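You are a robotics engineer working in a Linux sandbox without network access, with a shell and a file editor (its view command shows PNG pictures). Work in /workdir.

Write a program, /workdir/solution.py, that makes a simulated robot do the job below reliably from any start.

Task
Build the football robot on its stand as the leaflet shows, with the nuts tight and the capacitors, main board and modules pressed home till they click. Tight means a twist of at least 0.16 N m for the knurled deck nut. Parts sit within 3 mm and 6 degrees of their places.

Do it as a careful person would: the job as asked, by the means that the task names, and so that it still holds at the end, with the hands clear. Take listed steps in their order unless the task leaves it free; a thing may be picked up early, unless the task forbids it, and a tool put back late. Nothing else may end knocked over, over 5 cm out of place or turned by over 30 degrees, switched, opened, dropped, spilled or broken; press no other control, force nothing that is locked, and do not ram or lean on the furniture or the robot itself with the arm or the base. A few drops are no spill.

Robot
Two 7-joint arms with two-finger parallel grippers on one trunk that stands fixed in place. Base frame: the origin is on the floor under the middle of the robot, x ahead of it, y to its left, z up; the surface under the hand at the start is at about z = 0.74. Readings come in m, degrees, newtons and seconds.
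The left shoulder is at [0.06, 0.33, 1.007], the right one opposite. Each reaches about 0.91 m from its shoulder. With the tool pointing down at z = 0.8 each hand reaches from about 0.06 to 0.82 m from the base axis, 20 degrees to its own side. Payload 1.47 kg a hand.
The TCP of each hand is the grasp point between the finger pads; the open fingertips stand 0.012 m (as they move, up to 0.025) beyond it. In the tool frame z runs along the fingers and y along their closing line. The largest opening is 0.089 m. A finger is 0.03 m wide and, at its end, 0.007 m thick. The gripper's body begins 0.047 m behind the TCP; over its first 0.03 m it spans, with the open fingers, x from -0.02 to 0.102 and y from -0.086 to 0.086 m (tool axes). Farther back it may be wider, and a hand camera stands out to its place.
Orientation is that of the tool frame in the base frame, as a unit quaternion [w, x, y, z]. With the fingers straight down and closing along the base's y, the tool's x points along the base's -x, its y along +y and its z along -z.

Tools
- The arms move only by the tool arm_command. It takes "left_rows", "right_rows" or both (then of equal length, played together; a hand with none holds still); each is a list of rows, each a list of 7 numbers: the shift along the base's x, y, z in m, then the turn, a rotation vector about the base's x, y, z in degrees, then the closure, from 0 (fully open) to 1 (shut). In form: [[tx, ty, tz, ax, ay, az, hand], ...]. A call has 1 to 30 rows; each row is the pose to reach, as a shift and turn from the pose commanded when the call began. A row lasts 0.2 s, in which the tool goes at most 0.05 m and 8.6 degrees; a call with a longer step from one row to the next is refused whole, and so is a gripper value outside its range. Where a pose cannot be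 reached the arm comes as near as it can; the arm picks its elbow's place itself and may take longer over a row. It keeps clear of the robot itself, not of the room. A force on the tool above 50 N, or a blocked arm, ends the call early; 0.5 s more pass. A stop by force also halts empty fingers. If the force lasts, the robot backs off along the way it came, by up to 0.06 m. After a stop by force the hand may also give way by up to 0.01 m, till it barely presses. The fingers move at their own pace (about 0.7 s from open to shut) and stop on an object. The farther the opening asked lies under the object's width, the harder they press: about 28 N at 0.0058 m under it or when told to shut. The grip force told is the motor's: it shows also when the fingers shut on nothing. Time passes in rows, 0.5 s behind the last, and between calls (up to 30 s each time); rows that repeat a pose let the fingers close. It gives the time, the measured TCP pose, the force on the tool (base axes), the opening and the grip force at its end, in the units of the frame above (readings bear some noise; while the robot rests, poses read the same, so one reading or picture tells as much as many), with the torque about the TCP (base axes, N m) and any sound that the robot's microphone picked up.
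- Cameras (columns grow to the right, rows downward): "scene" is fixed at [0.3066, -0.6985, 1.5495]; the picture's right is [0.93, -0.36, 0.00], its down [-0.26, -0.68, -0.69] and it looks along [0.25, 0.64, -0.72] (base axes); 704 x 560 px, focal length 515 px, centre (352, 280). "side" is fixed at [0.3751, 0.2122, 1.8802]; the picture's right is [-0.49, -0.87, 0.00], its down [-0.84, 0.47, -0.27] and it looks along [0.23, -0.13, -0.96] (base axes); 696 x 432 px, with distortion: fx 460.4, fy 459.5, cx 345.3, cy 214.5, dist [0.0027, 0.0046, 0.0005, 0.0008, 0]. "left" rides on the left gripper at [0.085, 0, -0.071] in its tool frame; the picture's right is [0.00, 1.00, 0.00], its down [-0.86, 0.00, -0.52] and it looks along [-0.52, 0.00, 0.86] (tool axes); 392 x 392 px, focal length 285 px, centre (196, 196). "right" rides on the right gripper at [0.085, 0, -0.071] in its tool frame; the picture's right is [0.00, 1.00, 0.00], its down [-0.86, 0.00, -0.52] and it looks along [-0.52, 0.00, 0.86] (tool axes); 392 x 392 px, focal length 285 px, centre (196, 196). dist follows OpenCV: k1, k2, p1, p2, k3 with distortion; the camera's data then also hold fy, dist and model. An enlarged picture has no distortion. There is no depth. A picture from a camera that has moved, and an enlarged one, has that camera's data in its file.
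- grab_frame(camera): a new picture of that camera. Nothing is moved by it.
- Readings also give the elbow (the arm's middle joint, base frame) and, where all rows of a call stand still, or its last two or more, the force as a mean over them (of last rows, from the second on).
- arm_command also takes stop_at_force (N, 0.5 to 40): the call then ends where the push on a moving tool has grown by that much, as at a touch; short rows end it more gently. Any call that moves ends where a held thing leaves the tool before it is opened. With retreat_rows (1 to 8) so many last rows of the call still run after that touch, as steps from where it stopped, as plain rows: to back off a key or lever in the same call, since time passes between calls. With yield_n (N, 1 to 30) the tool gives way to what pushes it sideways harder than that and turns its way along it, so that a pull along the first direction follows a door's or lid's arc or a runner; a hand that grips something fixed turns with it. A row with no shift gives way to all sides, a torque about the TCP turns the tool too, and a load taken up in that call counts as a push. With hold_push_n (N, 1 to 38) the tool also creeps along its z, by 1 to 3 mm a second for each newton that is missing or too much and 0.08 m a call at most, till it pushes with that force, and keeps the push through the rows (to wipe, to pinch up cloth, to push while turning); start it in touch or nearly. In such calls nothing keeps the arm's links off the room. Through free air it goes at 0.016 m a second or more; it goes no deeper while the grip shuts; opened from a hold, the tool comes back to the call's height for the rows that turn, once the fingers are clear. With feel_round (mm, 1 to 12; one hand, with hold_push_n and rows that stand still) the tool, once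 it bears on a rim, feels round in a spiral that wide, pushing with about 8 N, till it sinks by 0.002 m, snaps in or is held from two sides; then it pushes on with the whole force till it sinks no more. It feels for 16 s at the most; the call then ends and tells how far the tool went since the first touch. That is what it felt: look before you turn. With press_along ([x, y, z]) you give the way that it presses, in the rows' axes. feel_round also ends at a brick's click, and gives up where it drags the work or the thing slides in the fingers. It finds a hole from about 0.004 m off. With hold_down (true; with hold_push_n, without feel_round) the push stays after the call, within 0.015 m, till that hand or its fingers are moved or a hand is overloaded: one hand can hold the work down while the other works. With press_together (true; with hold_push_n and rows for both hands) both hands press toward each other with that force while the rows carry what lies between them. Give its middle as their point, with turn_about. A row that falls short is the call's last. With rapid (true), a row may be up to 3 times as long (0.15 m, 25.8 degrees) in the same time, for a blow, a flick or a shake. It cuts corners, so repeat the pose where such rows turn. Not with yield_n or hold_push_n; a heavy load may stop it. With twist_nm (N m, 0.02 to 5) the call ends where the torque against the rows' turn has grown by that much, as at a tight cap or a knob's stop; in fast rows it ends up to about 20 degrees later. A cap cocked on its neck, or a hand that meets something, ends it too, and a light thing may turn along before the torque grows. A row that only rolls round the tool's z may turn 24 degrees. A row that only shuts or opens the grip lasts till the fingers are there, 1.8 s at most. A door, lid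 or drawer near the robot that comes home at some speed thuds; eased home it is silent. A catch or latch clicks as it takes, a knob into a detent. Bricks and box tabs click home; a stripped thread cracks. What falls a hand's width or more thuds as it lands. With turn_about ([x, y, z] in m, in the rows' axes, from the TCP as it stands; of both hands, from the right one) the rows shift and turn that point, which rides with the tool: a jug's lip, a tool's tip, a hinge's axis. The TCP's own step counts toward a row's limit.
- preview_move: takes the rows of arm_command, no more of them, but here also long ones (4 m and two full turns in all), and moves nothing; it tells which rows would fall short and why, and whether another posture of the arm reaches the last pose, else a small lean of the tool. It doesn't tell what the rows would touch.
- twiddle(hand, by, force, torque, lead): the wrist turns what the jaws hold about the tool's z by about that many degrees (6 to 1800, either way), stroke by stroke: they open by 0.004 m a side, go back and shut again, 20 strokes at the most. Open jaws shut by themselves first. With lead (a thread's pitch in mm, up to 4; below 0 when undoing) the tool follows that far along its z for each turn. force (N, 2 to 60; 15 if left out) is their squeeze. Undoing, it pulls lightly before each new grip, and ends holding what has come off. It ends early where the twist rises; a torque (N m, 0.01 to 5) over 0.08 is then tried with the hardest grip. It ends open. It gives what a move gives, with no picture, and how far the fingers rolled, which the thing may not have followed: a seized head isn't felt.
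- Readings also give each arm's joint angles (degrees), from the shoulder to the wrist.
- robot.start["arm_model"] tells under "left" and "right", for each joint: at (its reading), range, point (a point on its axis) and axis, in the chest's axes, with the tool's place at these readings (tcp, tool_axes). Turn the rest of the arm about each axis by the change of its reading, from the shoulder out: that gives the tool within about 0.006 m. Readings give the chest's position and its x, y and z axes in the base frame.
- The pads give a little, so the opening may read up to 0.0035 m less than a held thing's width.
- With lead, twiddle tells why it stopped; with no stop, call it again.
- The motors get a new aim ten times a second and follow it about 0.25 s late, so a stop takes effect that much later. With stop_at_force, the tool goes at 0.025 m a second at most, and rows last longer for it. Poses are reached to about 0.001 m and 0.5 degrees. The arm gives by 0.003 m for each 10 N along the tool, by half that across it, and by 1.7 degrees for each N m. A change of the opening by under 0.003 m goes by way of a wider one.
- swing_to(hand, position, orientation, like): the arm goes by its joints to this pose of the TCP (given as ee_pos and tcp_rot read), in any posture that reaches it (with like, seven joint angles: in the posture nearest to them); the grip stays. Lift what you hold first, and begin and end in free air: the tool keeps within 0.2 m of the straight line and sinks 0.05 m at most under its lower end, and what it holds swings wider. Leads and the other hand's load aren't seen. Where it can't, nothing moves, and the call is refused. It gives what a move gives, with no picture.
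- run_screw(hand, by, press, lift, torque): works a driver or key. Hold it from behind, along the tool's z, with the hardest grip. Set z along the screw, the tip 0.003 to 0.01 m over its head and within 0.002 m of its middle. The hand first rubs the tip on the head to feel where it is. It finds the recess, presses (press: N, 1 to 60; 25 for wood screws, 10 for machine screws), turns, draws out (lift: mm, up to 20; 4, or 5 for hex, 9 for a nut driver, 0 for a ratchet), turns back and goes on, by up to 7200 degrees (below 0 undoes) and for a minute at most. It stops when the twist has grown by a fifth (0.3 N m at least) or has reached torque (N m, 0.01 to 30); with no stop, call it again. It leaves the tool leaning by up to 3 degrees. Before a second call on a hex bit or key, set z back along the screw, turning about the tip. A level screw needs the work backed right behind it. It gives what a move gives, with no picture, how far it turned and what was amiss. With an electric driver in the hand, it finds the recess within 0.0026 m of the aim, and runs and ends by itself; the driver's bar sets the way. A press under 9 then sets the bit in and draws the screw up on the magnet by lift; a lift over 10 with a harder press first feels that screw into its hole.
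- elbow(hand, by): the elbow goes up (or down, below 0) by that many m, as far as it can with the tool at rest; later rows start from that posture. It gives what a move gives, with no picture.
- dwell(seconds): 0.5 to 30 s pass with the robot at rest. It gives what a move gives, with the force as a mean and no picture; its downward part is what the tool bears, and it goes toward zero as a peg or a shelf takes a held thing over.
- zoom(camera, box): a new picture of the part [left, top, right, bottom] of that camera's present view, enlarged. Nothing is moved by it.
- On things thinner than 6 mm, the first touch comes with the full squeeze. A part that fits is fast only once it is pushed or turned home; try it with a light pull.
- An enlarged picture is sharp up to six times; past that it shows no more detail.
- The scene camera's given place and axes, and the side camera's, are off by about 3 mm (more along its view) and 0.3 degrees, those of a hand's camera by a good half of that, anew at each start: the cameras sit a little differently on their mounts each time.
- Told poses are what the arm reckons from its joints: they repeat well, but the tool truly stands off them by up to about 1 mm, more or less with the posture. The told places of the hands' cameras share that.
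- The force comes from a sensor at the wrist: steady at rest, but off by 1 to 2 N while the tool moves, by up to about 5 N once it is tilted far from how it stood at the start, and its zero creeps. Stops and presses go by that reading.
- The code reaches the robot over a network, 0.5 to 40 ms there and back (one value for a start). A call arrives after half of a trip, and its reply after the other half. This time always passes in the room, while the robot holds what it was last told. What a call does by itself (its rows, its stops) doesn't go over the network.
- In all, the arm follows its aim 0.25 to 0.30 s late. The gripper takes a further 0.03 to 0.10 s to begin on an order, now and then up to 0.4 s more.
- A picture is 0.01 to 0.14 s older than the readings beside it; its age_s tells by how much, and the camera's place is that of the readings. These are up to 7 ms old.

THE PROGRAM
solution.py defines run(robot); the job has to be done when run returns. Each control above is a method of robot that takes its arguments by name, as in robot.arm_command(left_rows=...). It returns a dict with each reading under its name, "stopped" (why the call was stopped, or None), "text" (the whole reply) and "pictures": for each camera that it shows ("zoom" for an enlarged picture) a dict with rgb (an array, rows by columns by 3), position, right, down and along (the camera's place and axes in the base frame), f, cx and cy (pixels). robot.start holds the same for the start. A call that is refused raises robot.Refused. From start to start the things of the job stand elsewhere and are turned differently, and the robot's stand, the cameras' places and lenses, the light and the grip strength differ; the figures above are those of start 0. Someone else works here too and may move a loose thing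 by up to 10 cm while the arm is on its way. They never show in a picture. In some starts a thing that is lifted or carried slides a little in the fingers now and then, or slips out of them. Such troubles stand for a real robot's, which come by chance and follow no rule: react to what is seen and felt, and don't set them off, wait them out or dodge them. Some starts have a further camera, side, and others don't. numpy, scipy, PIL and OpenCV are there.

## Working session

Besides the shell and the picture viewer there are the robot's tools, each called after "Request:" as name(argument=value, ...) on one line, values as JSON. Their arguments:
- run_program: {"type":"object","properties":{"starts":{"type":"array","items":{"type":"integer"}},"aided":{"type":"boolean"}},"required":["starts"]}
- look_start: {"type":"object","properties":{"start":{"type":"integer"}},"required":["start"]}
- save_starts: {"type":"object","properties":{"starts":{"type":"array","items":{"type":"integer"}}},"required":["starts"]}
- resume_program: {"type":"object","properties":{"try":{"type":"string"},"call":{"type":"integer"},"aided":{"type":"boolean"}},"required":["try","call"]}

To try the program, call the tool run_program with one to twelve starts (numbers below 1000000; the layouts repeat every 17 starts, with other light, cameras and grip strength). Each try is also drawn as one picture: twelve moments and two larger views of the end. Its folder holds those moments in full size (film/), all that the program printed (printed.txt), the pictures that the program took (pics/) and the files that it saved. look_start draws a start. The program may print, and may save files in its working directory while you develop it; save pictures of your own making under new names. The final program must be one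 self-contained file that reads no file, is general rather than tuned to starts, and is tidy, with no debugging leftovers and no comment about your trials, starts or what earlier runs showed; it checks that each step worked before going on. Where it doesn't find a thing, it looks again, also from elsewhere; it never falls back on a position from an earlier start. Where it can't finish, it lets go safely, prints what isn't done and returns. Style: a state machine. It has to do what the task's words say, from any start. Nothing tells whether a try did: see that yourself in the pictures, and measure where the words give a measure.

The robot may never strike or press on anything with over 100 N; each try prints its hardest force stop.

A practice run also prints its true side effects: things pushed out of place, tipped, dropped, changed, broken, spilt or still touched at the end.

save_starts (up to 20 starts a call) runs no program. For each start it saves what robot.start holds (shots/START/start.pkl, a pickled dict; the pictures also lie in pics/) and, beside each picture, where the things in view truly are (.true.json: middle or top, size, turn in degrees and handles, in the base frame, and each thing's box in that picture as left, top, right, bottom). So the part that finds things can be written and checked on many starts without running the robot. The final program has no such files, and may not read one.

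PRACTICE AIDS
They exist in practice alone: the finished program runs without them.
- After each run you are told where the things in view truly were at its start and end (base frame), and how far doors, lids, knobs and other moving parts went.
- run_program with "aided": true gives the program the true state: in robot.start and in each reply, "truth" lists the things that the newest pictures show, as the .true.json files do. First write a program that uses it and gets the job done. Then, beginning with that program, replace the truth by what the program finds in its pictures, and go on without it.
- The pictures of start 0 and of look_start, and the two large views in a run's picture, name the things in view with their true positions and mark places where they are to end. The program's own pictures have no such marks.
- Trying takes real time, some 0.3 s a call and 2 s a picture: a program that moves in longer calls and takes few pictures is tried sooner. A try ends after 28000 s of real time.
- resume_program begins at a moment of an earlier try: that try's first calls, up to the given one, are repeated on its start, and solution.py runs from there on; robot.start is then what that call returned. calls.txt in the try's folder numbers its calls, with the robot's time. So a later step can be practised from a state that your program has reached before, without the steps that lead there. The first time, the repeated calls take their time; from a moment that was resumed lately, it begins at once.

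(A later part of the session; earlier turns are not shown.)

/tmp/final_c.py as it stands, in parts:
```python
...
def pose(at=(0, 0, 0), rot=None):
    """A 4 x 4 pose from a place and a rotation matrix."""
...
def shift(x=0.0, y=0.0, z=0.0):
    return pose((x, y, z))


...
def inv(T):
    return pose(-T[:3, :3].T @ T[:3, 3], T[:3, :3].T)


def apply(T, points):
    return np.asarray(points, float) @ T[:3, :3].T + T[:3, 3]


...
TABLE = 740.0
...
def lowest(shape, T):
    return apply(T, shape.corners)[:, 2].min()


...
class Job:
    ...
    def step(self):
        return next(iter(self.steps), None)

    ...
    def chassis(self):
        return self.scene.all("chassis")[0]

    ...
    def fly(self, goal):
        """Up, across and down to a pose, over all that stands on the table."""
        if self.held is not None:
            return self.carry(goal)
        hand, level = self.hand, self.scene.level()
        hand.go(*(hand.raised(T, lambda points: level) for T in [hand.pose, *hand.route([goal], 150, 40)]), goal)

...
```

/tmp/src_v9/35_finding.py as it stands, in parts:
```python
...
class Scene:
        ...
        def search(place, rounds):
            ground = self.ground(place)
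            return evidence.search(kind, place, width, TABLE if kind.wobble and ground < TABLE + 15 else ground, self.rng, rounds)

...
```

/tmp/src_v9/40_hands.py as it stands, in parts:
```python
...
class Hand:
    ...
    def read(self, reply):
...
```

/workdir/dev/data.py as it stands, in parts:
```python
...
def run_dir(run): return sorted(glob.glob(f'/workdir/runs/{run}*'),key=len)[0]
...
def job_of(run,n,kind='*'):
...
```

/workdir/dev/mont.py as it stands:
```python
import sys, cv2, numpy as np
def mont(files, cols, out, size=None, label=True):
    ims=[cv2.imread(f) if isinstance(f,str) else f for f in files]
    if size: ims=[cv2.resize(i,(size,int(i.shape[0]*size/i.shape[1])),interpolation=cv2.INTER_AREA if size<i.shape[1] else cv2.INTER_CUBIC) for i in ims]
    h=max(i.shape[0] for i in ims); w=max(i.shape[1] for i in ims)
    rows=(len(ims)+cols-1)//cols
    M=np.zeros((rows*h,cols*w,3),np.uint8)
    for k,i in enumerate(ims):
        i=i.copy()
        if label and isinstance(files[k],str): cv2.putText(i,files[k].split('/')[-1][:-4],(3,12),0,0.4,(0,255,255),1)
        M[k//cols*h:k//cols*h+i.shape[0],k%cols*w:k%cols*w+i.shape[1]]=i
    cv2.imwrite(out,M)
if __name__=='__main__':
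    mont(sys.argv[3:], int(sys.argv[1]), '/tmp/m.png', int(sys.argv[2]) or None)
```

```bash
cd /workdir; cat /tmp/tcarry.py; echo ------; cat dev/data.py; echo -----; cat runs/036_start70/printed.txt; ls src
```

```text
exec(open('/workdir/dev/data.py').read())
import re
runs=sys.argv[1:]
for run in runs:
    fs=sorted(glob.glob(f'{run_dir(run)}/state_*_ALIGN.pkl')+glob.glob(f'{run_dir(run)}/state_*_STAGE.pkl'))
    for f in fs:
        n,kind=re.search(r'state_(\d+)_(\w+)\.pkl',f).groups()
        job,d=job_of(run,int(n),kind)
        if job.held is None: continue
        hand=job.hand
        rec=[]
        def play(poses,**o):
            rec.extend(poses); hand.pose=poses[-1]; return True
        hand.play=play
        start=hand.pose
        goal=shift(z=job.step.rise if kind=='ALIGN' else 28)@job.way.goal@inv(job.held)
        t=time.process_time()
        job.fly(goal)
        t=time.process_time()-t
        others=job.scene.bodies(job.thing); sh=job.thing.kind.shape
        pg=[gap(sh,T@job.held,others) for T in rec]
        hg=[hand_gap(T,hand.opening,others) for T in rec]
        low=[lowest(sh,T@job.held)-TABLE for T in rec]
        st=[hand.strain(T) for T in rec]
        steps=[apart(a,b) for a,b in zip([start]+rec,rec)]
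        print(run,n,kind,job.thing.kind.name,'rows',len(rec),'cpu %.2f'%t,'partgap %.0f'%min(pg),'handgap %.0f'%min(hg),'low med %.0f max %.0f'%(np.median(low),max(low)),'strain %.2f (ends %.2f %.2f)'%(max(st),hand.strain(start),hand.strain(goal)),'step %.0f %.1f'%tuple(np.max(steps,0)))
------
import os; os.environ['OMP_NUM_THREADS']=os.environ['OPENBLAS_NUM_THREADS']='1'
import sys,glob,json,pickle,os,time; sys.path.insert(0,'/workdir/dev')
from mont import mont
for f in sorted(glob.glob('/workdir/src/[0-6]*.py')): exec(compile(open(f).read(),f,'exec'))
src=open('/workdir/dev/measure.py').read(); exec(src[src.index('def draw'):src.index('def bundle')])
def load(f):
    d=json.load(open(f[:-4]+'.json')); R=Rotation.from_matrix(np.array([d['right'],d['down'],d['along']]).T).as_matrix()
    p=Picture(cv2.imread(f)[...,::-1].copy(),d['f'],(d['cx'],d['cy']),pose(1000*np.array(d['position']),R)); p.name=f; return p
np.set_printoptions(precision=2,suppress=True,linewidth=170)
SH={'drive unit':DRIVE,'kicker solenoid':SOLENOID,'dribbler head':DRIBBLER,'spacer sleeve':SLEEVE,'deck plate':DECK,'battery pack':BATTERY,'kicker capacitor':CAPACITOR,'knurled deck nut':NUT,'main board':BOARD}
def true_pose(t):
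    sh=SH[t['name']]; R=turn(Z,t['yaw'])
    if t['name']=='drive unit' and t['tilt']>90: R=turn(Z,t['yaw']+180)@turn(Y,-t['tilt'])
    elif t['name']=='drive unit': R=R@turn(Y,-t['tilt'])
    return shift(*np.array(t['centre'])*1000)@R@shift(*-sh.middle)
TN={'drive unit':'drive','kicker solenoid':'solenoid','dribbler head':'dribbler','spacer sleeve':'sleeve','deck plate':'deck','battery pack':'battery','kicker capacitor':'capacitor','knurled deck nut':'nut','main board':'board'}
def survey9(run):
    pics=[load(f) for f in [f for f in sorted(glob.glob(f'/workdir/runs/{run}/pics/*.png')) if '/000_' not in f][:17]]
    for p in pics: p.tool=p.pose@inv(HAND_CAMERA); p.blockers=[(fingers(89),p.tool)]
    return pics
def compare(scene,truth):
    out=[]
    for name,kind in KINDS.items():
        line=''
        for th in scene.all(name):
            T=th.pose; sh=kind.shape; c=th.middle; tt=[t_ for t_ in truth if TN.get(t_['name'])==name]; e=f'{c.round(0)} {heading(T[:3,0]):.0f}' if th.merit<1.2 else ''
            tilt=angle(T[:3,2],Z)
            if tt:
                t_=min(tt,key=lambda t_:np.linalg.norm(np.array(t_['centre'])*1000-c)); d=np.linalg.norm(c-np.array(t_['centre'])*1000)
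                dy=0 if sh.round or tilt>30 else (heading(T[:3,0])-t_['yaw']+180)%360-180
                if name=='dribbler': dy=(dy+90)%180-90
                e=f"" if d<7 and abs(tilt-t_['tilt'])<9 and abs(dy)<9 else f"BAD {c.round(0)} d {d:.0f} tilt {tilt:.0f}/{t_['tilt']} dy {dy:.0f}"
            line+=f' {th.merit:.2f}'+(f' {e},' if e else '')
        out.append(name+(' MISSING' if scene.missing(kind) else '')+line)
    return ' '.join(out)
def run_dir(run): return sorted(glob.glob(f'/workdir/runs/{run}*'),key=len)[0]
def state(run,n,kind='*'): return pickle.load(open(glob.glob(f'{run_dir(run)}/state_{n:04d}_{kind}.pkl')[0],'rb'))
def scene_of(d):
    sc=Scene(); sc.things=[Thing(KINDS[n],T,b,m,STEPS[k-1] if k else None) for n,T,b,m,k in d['things']]; return sc
@functools.lru_cache(None)
def cams_of(run): return pickle.load(open(run_dir(run)+'/cams.pkl','rb'))
def pic(run,n,d=None):
    c=cams_of(run)[n]; cam=c['camera'] if 'camera' in c else c['told']@d['mounts'][c['hand']=='right']
    p=Picture(cv2.imread(f'{run_dir(run)}/p_{n:04d}.jpg')[...,::-1].copy(),c['f'],c['centre']+.5,cam,[(fingers(round(c['opening'])),c['tool']),(PALM_FRONT,c['tool'])])
    p.tool,p.truth,p.n=c['tool'],c['truth'],n; return p
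def pics(run,a,b,d=None): return [pic(run,n,d) for n in sorted(cams_of(run)) if a<n<=b]

def job_of(run,n,kind='*'):
    d=state(run,n,kind)
    class R: start=d['start']
    job=Job(R); job.scene=sc=scene_of(d); job.thing=None if d['thing'] is None else sc.things[d['thing']]
    for h,m,c in zip(job.hands,d.get('cameras') or [HAND_CAMERA@m for m in d['mounts']],d['closure']): h.camera=m; h.closure=c; h.read(d["last"]); h.aim=h.pose
    job.hand=job.hands[d['hand']]; job.held=d['held']; vars(job).update(d['extra'])
    job.shunned=[(None if h is None else job.hands[h],T) for h,T in d.get('shunned',[])]
    if d['way']: a,g,o,goal,fin=d['way']; job.way=Plan(job.hands[a],Grip(*g),o,goal,fin)
    return job,d
-----
stage: stopped in row 28 (left hand): the held thing left the tool; the commanded pose is now the measured one
stage: stopped in row 30 (left hand): the held thing left the tool; the commanded pose is now the measured one
not done: fit the drive
not done: press the capacitor home
not done: press the capacitor home
not done: fit the sleeve
not done: fit the sleeve
not done: fit the sleeve
not done: fit the deck
not done: screw the nut tight
not done: screw the nut tight
not done: screw the nut tight
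not done: press the board home
not done: press the gyro home
not done: press the radio home
not done: fit the battery
10_geometry.py
15_paints.py
20_models.py
30_vision.py
35_finding.py
40_hands.py
50_planning.py
60_job.py
```

```bash
cd /workdir; grep -n "def inland" -A14 src/35_finding.py; grep -n "def skyline" -A16 src/35_finding.py; grep -n "def route" -A30 src/40_hands.py; cat > /tmp/tcross.py <<'E'
exec(open('/workdir/dev/data.py').read())
import re
for run in sys.argv[1:]:
    for f in sorted(glob.glob(f'{run_dir(run)}/state_*_STAGE.pkl')):
        n=int(re.search(r'state_(\d+)_',f).group(1))
        job,d=job_of(run,n,'STAGE')
        st=job.chassis.pose[:3,3]; a=job.thing.middle; b=apply(job.way.goal,job.thing.kind.shape.middle)
        cross=(a[1]>st[1])!=(b[1]>st[1])
        if cross: print(run,n,job.thing.kind.name,'hand',job.hands.index(job.hand),'from',a[:2].round(),'to',b[:2].round(),'stand',st[:2].round())
E
python /tmp/tcross.py $(ls runs | grep -E '^03[35]_')
```

```text
124:    def inland(self, T):
125-        """The nearest pose that is well away from the table's edges."""
126-        x0, x1, y0, y1 = self.table
127-        return pose(np.clip(T[:3, 3], (x0 + 100, y0 + 100, TABLE), (x1, y1 - 100, np.inf)), T[:3, :3])
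128-
129-    def ground(self, point):
130-        """The height of what is known to lie under a point."""
131-        firm = [thing.body for thing in self.things if thing.seated or not thing.kind.loose]
132-        far, _, _ = first_hit(firm, point + 15 * Z, -Z[None])
133-        return max(point[2] + 15 - far[0], TABLE)
134-
135-    def fit(self, kind, poses, evidence, width):
136-        """The best fit to the edges in the pictures, from poses that may be off by about that width."""
137-        lean, rise = (1 + kind.wobble / 2, width / (2 if kind.wobble else 5)) if kind.loose else (0.1, 0.3)
138-        sigma, middle = (width, width, rise, lean, lean, 5), pose(kind.shape.middle)
109:    def skyline(self, but):
110-        """A function for the height of what stands near some points; things not found for sure may stand anywhere."""
111-        def cells(points):
112-            return tuple(np.clip(points[:, :2] / 10 + (0, 90), 0, 180).astype(int).T)
113-
114-        unsure = [kind for kind in KINDS.values() if self.missing(kind)]
115-        unsure += [thing.kind for thing in self.things if thing.merit < LIKELY and not thing.seated and thing is not but]
116-        heights = np.full((181, 181), TABLE + max([27] + [kind.shape.corners[:, 2].max() + kind.pegs for kind in unsure]))
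117-        for thing in self.things:
118-            if thing is not but:
119-                points = apply(thing.pose, thing.kind.shape.cloud)
120-                np.maximum.at(heights, cells(points), points[:, 2] + thing.kind.pegs)
121-        heights = np.minimum(ndimage.maximum_filter(heights, 9), self.level(but))
122-        return lambda points: heights[cells(points)]
123-
124-    def inland(self, T):
125-        """The nearest pose that is well away from the table's edges."""
89:    def route(self, goals, length=42.0, degrees=7.5):
90-        """Poses from here through the goals in steps of that size, the wrist turning the way that is free."""
91-        poses, here = [], self.pose
92-        wound = self.winding(here)
93-        wound += 360 * round((self.side * self.joints[6] - wound) / 360)
94-        for goal in goals:
95-            wound_goal = self.winding(goal)
96-            if apart(goal, here)[1] < 20 and abs(wound_goal - wound) > 270:
97-                wound_goal += 360 * np.sign(wound - wound_goal)
98-            ends = np.array([[*T[:3, 3], *lean_of(T), w] for T, w in ((here, wound), (goal, wound_goal))])
99-            knots = np.linspace(ends[0], ends[1], 41)
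100-            yaws = np.unwrap([k[6] + heading(k[:3] - self.shoulder) + 172 * self.side for k in knots], period=360)
101-            knots[:, 6] = yaws
102-            steps = np.diff(knots, axis=0)
103-            cost = np.maximum(np.linalg.norm(steps[:, :3], axis=1) / length,
104-                              (np.linalg.norm(steps[:, 3:6], axis=1) + np.abs(steps[:, 6])) / degrees)
105-            cost = np.r_[0, np.cumsum(cost + 1e-9)]
106-            count = int(cost[-1] + 0.999)
107-            for at in np.r_[(np.arange(count) + 0.5) / count if count > 1 else [], 1] * cost[-1]:
108-                k = np.array([np.interp(at, cost, column) for column in knots.T])
109-                poses.append(pose(k[:3]) @ turn(k[3:6]) @ turn(Z, k[6]) @ DOWN)
110-            poses[-1], here, wound = goal, goal, wound_goal
111-        return poses
112-
113-    def rows(self, poses):
114-        steps = [offset(T, self.aim) for T in poses]
115-        return {f"{self.name}_rows": [[*map(float, s[:3] / 1000), *map(float, s[3:]), self.closure] for s in steps]}
116-
117-    # -- moving
118-
119-    def play(self, poses, **options):
033_start52 125 drive hand 0 from [ 319. -100.] to [ 472. -300.] stand [ 535. -100.]
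033_start52 183 drive hand 1 from [310.  71.] to [ 472. -300.] stand [ 535. -100.]
033_start52 319 drive hand 1 from [311. 336.] to [ 472. -300.] stand [535. -99.]
033_start53 253 drive hand 0 from [431. 399.] to [ 448. -150.] stand [586.  49.]
033_start53 311 drive hand 1 from [418. 185.] to [ 448. -150.] stand [585.  50.]
033_start53 368 drive hand 0 from [398. 518.] to [ 449. -150.] stand [587.  50.]
033_start54 125 drive hand 1 from [397.  27.] to [ 397. -275.] stand [534. -51.]
033_start55 128 drive hand 1 from [451.  -6.] to [ 472. -250.] stand [584. -50.]
033_start56 130 drive hand 1 from [397. 150.] to [ 372. -250.] stand [ 535. -100.]
033_start58 233 drive hand 0 from [440. 354.] to [ 547. -200.] stand [584.   2.]
033_start58 292 drive hand 1 from [359. 264.] to [ 549. -200.] stand [586.   1.]
033_start65 181 drive hand 0 from [339. -97.] to [523. 500.] stand [536. -50.]
033_start67 613 nut hand 1 from [ 780. -102.] to [449.   0.] stand [636.  -2.]
035_start74 178 drive hand 0 from [356. 178.] to [ 473. -150.] stand [535.  50.]
035_start74 270 drive hand 0 from [304. 220.] to [ 473. -150.] stand [535.  50.]
035_start74 322 drive hand 0 from [334. 463.] to [ 472. -150.] stand [535.  50.]
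035_start74 376 drive hand 0 from [449. 668.] to [ 473. -150.] stand [535.  50.]
035_start76 237 drive hand 1 from [330.  -8.] to [ 397. -275.] stand [535. -50.]
035_start77 154 drive hand 0 from [473. 127.] to [472. -50.] stand [635. 101.]
035_start77 209 drive hand 0 from [424. 350.] to [473. -50.] stand [636. 100.]
035_start78 383 capacitor hand 1 from [413. -49.] to [412. -50.] stand [585. -49.]
035_start80 130 drive hand 1 from [408. -31.] to [ 422. -300.] stand [535. -50.]
```

```bash
cd /workdir; sed -n 78,135p src/35_finding.py; grep -n "def raised" -A12 src/40_hands.py; grep -n "def go" -A22 src/40_hands.py; grep -n "def strain" -A16 src/40_hands.py
```

```text
def overlap(area, other):
    return [pick(a, b) for pick, a, b in zip((max, min, max, min), area, other)]


class Scene:
    """What is known of the things on the table."""

    def __init__(self):
        self.things, self.rng = [], np.random.default_rng(0)

    def all(self, name):
        return [thing for thing in self.things if thing.kind.name == name]

    def bodies(self, but=None):
        return [thing.body for thing in self.things if thing is not but]

    def missing(self, kind):
        return kind.count - len(self.all(kind.name))

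    @property
    def table(self):
        """The table's top as x0, x1, y0, y1; the stand is screwed to its middle."""
        x, y = self.all("chassis")[0].pose[:2, 3]
        return x - 240, x + 400, y - 645, y + 645

    def level(self, but=None):
        """A height over all that stands on the table, the leaflet aside."""
        tops = [apply(thing.pose, thing.kind.shape.corners)[:, 2].max() for thing in self.things
                if thing is not but and thing.kind.name != "leaflet"]
        return max(tops + [TABLE + 110])

    def skyline(self, but):
        """A function for the height of what stands near some points; things not found for sure may stand anywhere."""
        def cells(points):
            return tuple(np.clip(points[:, :2] / 10 + (0, 90), 0, 180).astype(int).T)

        unsure = [kind for kind in KINDS.values() if self.missing(kind)]
        unsure += [thing.kind for thing in self.things if thing.merit < LIKELY and not thing.seated and thing is not but]
        heights = np.full((181, 181), TABLE + max([27] + [kind.shape.corners[:, 2].max() + kind.pegs for kind in unsure]))
        for thing in self.things:
            if thing is not but:
                points = apply(thing.pose, thing.kind.shape.cloud)
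                np.maximum.at(heights, cells(points), points[:, 2] + thing.kind.pegs)
        heights = np.minimum(ndimage.maximum_filter(heights, 9), self.level(but))
        return lambda points: heights[cells(points)]

    def inland(self, T):
        """The nearest pose that is well away from the table's edges."""
        x0, x1, y0, y1 = self.table
        return pose(np.clip(T[:3, 3], (x0 + 100, y0 + 100, TABLE), (x1, y1 - 100, np.inf)), T[:3, :3])

    def ground(self, point):
        """The height of what is known to lie under a point."""
        firm = [thing.body for thing in self.things if thing.seated or not thing.kind.loose]
        far, _, _ = first_hit(firm, point + 15 * Z, -Z[None])
        return max(point[2] + 15 - far[0], TABLE)

    def fit(self, kind, poses, evidence, width):
81:    def raised(self, T, skyline, *loads):
82-        """The pose lifted till the hand and its load (points in the tool frame) are clear of a skyline."""
83-        riders = np.concatenate([fingers(round(self.opening)).cloud, PALM.cloud, *loads])
84-        for _ in range(3):
85-            points = apply(T, riders)
86-            T = self.eased(shift(z=max(np.max(skyline(points) + 18 - points[:, 2]), 0)) @ T)
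87-        return T
88-
89-    def route(self, goals, length=42.0, degrees=7.5):
90-        """Poses from here through the goals in steps of that size, the wrist turning the way that is free."""
91-        poses, here = [], self.pose
92-        wound = self.winding(here)
93-        wound += 360 * round((self.side * self.joints[6] - wound) / 360)
133:    def go(self, *goals, pace=1.0):
134-        """Move through free air."""
135-        if not self.play(self.route(goals, 42 * pace, 7.5 * pace) + [goals[-1]]):
136-            raise Trouble(self.stopped)
137-        self.check_at(goals[-1])
138-
139-    def check_at(self, goal):
140-        distance, degrees = apart(self.pose, goal)
141-        if distance > 12 or degrees > 4:
142-            raise OutOfReach(f"the {self.name} hand fell short by {distance:.0f} mm and {degrees:.0f} degrees")
143-
144-    def feel_to(self, *goals, force, stride=5.0):
145-        """Move slowly till the push grows by that force; true if the hand arrived without."""
146-        arrived = self.play(self.route(goals, stride, 3), stop_at_force=force)
147-        if arrived:
148-            self.check_at(goals[-1])
149-        return arrived
150-
151-    def settle(self, goal):
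152-        for _ in range(3):
153-            distance, degrees = apart(self.pose, goal)
154-            if distance < 0.35 and degrees < 0.55:
155-                break
69:    def strain(self, T):
70-        """The stretch, or likewise how near the wrist is to the end of its turn."""
71-        return max(self.stretch(T), (abs(self.winding(T)) - 90) / (WINDING - 90))
72-
73-    def leaned(self, T, degrees, pivot):
74-        """The pose turned about a point so that the fingers point farther away from the shoulder."""
75-        return pose(pivot) @ turn(unit(np.cross(pivot - self.shoulder, Z)), degrees) @ pose(-pivot) @ T
76-
77-    def eased(self, T):
78-        """The pose with just so much lean that it is in easy reach."""
79-        return min((self.leaned(T, degrees, T[:3, 3]) for degrees in range(0, 46, 2)), key=lambda S: max(self.stretch(S), 0.9))
80-
81-    def raised(self, T, skyline, *loads):
82-        """The pose lifted till the hand and its load (points in the tool frame) are clear of a skyline."""
83-        riders = np.concatenate([fingers(round(self.opening)).cloud, PALM.cloud, *loads])
84-        for _ in range(3):
85-            points = apply(T, riders)
```

```bash
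cd /workdir; for r in runs/033_* runs/035_* runs/028_*; do echo "$r: $(grep -c -i 'left the tool\|slipped' $r/printed.txt)"; done; grep -h -i 'left the tool\|slipped' runs/028_*/printed.txt runs/033_*/printed.txt runs/035_*/printed.txt | cut -c1-150 | head -60
```

```text
runs/033_start52: 0
runs/033_start53: 3
runs/033_start54: 1
runs/033_start55: 0
runs/033_start56: 0
runs/033_start58: 3
runs/033_start65: 3
runs/033_start67: 3
runs/035_start68: 4
runs/035_start74: 0
runs/035_start76: 1
runs/035_start77: 0
runs/035_start78: 0
runs/035_start79: 0
runs/035_start80: 1
runs/035_start81: 0
runs/028_start57: 1
runs/028_start59: 4
runs/028_start60: 0
runs/028_start61: 0
runs/028_start62: 4
runs/028_start63: 0
runs/028_start64: 4
runs/028_start66: 0
align: stopped in row 10 (left hand): the held thing left the tool; the commanded pose is now the measured one
pick: the capacitor has slipped out
pick: the capacitor has slipped out
stage: stopped in row 30 (left hand): the held thing left the tool; the commanded pose is now the measured one
pick: the capacitor has slipped out
stage: stopped in row 7 (right hand): the held thing left the tool; the commanded pose is now the measured one
stage: stopped in row 10 (left hand): the held thing left the tool; the commanded pose is now the measured one
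stage: stopped in row 9 (left hand): the held thing left the tool; the commanded pose is now the measured one
stage: stopped in row 8 (left hand): the held thing left the tool; the commanded pose is now the measured one
align: stopped in row 18 (right hand): the held thing left the tool; the commanded pose is now the measured one
pick: the nut has slipped out
stage: stopped in row 5 (right hand): the held thing left the tool; the commanded pose is now the measured one
pick: the nut has slipped out
align: stopped in row 23 (right hand): the held thing left the tool; the commanded pose is now the measured one
stage: stopped in row 23 (right hand): the held thing left the tool; the commanded pose is now the measured one
align: stopped in row 12 (right hand): the held thing left the tool; the commanded pose is now the measured one
align: stopped in row 8 (right hand): the held thing left the tool; the commanded pose is now the measured one
align: stopped in row 23 (right hand): the held thing left the tool; the commanded pose is now the measured one
align: stopped in row 14 (right hand): the held thing left the tool; the commanded pose is now the measured one
align: stopped in row 11 (right hand): the held thing left the tool; the commanded pose is now the measured one
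pick: the capacitor has slipped out
align: stopped in row 11 (left hand): the held thing left the tool; the commanded pose is now the measured one
pick: the nut has slipped out
align: stopped in row 10 (left hand): the held thing left the tool; the commanded pose is now the measured one
align: stopped in row 10 (left hand): the held thing left the tool; the commanded pose is now the measured one
align: stopped in row 11 (right hand): the held thing left the tool; the commanded pose is now the measured one
pick: the nut has slipped out
align: stopped in row 13 (left hand): the held thing left the tool; the commanded pose is now the measured one
pick: the board has slipped out
pick: the battery has slipped out
align: stopped in row 7 (right hand): the held thing left the tool; the commanded pose is now the measured one
align: stopped in row 16 (right hand): the held thing left the tool; the commanded pose is now the measured one
```

```bash
cd /workdir; cat > /tmp/texpo.py <<'E'
exec(open('/workdir/dev/data.py').read())
import re
rows=[]
for run in sys.argv[1:]:
    for f in sorted(glob.glob(f'{run_dir(run)}/state_*_ALIGN.pkl')+glob.glob(f'{run_dir(run)}/state_*_STAGE.pkl')):
        n,kind=re.search(r'state_(\d+)_(\w+)\.pkl',f).groups()
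        job,d=job_of(run,int(n),kind)
        if job.held is None: continue
        hand=job.hand; rec=[]
        def play(poses,**o):
            rec.extend(poses); hand.pose=poses[-1]; return True
        hand.play=play
        goal=shift(z=job.step.rise if kind=='ALIGN' else 28)@job.way.goal@inv(job.held)
        a=job.thing.middle; job.fly(goal); sh=job.thing.kind.shape
        x0,x1,y0,y1=job.scene.table; st=job.chassis.pose[:3,3]
        P=np.array([apply(T@job.held,sh.middle) for T in rec]); h=np.array([lowest(sh,T@job.held)-TABLE for T in rec])
        e=np.minimum.reduce([P[:,0]-x0,x1-P[:,0],P[:,1]-y0,y1-P[:,1]])
        risk=np.exp(-e/(0.8*np.maximum(h,5)))/3
        cross=kind=='STAGE' and (P[0,1]-st[1])*(P[-1,1]-st[1])<-3000
        rows.append((job.thing.kind.name,kind,cross,risk.mean(),len(rec),np.median(h),np.median(e)))
tot=sum(r[3] for r in rows); print(len(rows),'mean risk per slip %.3f'%(tot/len(rows)))
g=collections.defaultdict(list)
for r in rows: g[r[:3]].append(r[3:])
for k,v in sorted(g.items(),key=lambda kv:-np.array(kv[1])[:,0].sum()):
    v=np.array(v); print(k,len(v),'share %.2f'%(v[:,0].sum()/tot),'risk %.3f rows %.0f h %.0f edge %.0f'%tuple(v.mean(0)))
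E
time python /tmp/texpo.py $(ls runs | grep -E '^035_')
```

```text
211 mean risk per slip 0.025
('drive', 'ALIGN', False) 32 share 0.14 risk 0.022 rows 25 h 98 edge 214
('nut', 'ALIGN', False) 24 share 0.13 risk 0.029 rows 22 h 114 edge 227
('capacitor', 'ALIGN', False) 17 share 0.10 risk 0.031 rows 21 h 111 edge 206
('drive', 'STAGE', np.False_) 29 share 0.08 risk 0.014 rows 28 h 48 edge 146
('solenoid', 'ALIGN', False) 11 share 0.07 risk 0.034 rows 20 h 115 edge 195
('sleeve', 'ALIGN', False) 24 share 0.07 risk 0.015 rows 22 h 110 edge 271
('drive', 'STAGE', np.True_) 8 share 0.07 risk 0.044 rows 33 h 63 edge 128
('gyro', 'ALIGN', False) 9 share 0.07 risk 0.039 rows 23 h 118 edge 190
('dribbler', 'ALIGN', False) 8 share 0.05 risk 0.036 rows 22 h 101 edge 169
('radio', 'ALIGN', False) 8 share 0.05 risk 0.034 rows 22 h 126 edge 222
('capacitor', 'STAGE', np.False_) 6 share 0.03 risk 0.029 rows 18 h 66 edge 157
('board', 'ALIGN', False) 9 share 0.03 risk 0.018 rows 23 h 107 edge 240
('deck', 'ALIGN', False) 8 share 0.03 risk 0.017 rows 17 h 119 edge 271
('battery', 'ALIGN', False) 8 share 0.02 risk 0.015 rows 23 h 110 edge 268
('nut', 'STAGE', np.False_) 3 share 0.02 risk 0.036 rows 21 h 86 edge 169
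('sleeve', 'STAGE', np.False_) 2 share 0.01 risk 0.019 rows 20 h 73 edge 192
('gyro', 'STAGE', np.False_) 3 share 0.01 risk 0.012 rows 33 h 53 edge 160
('radio', 'STAGE', np.False_) 1 share 0.01 risk 0.030 rows 16 h 108 edge 172
('solenoid', 'STAGE', np.False_) 1 share 0.00 risk 0.025 rows 18 h 119 edge 206
real	1m4.823s
user	1m4.615s
sys	0m0.151s
```

```bash
cd /workdir; python -m py_compile solution.py && echo compiles; for r in runs/036_*; do cmp -s solution.py $r/solution.py && echo "$r identical"; done; grep -n -i -E "\.log\(|open\(|pickle|truth|imread|imwrite|np\.load|/workdir|TODO|debug|trial|start [0-9]" solution.py; grep -n "^import\|^from" solution.py; awk 'length>130' solution.py | wc -l
```

```text
compiles
runs/036_start69 identical
runs/036_start70 identical
runs/036_start71 identical
runs/036_start72 identical
runs/036_start73 identical
runs/036_start75 identical
runs/036_start83 identical
runs/036_start84 identical
761:                total[shown] += np.exp(0.5 * np.log(seen + 1e-3) @ shares)
10:import collections
11:import contextlib
12:import dataclasses
13:import enum
14:import functools
15:import itertools
17:import cv2
18:import numpy as np
19:from scipy import ndimage
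20:from scipy.spatial import ConvexHull, cKDTree
21:from scipy.spatial.transform import Rotation
0
```

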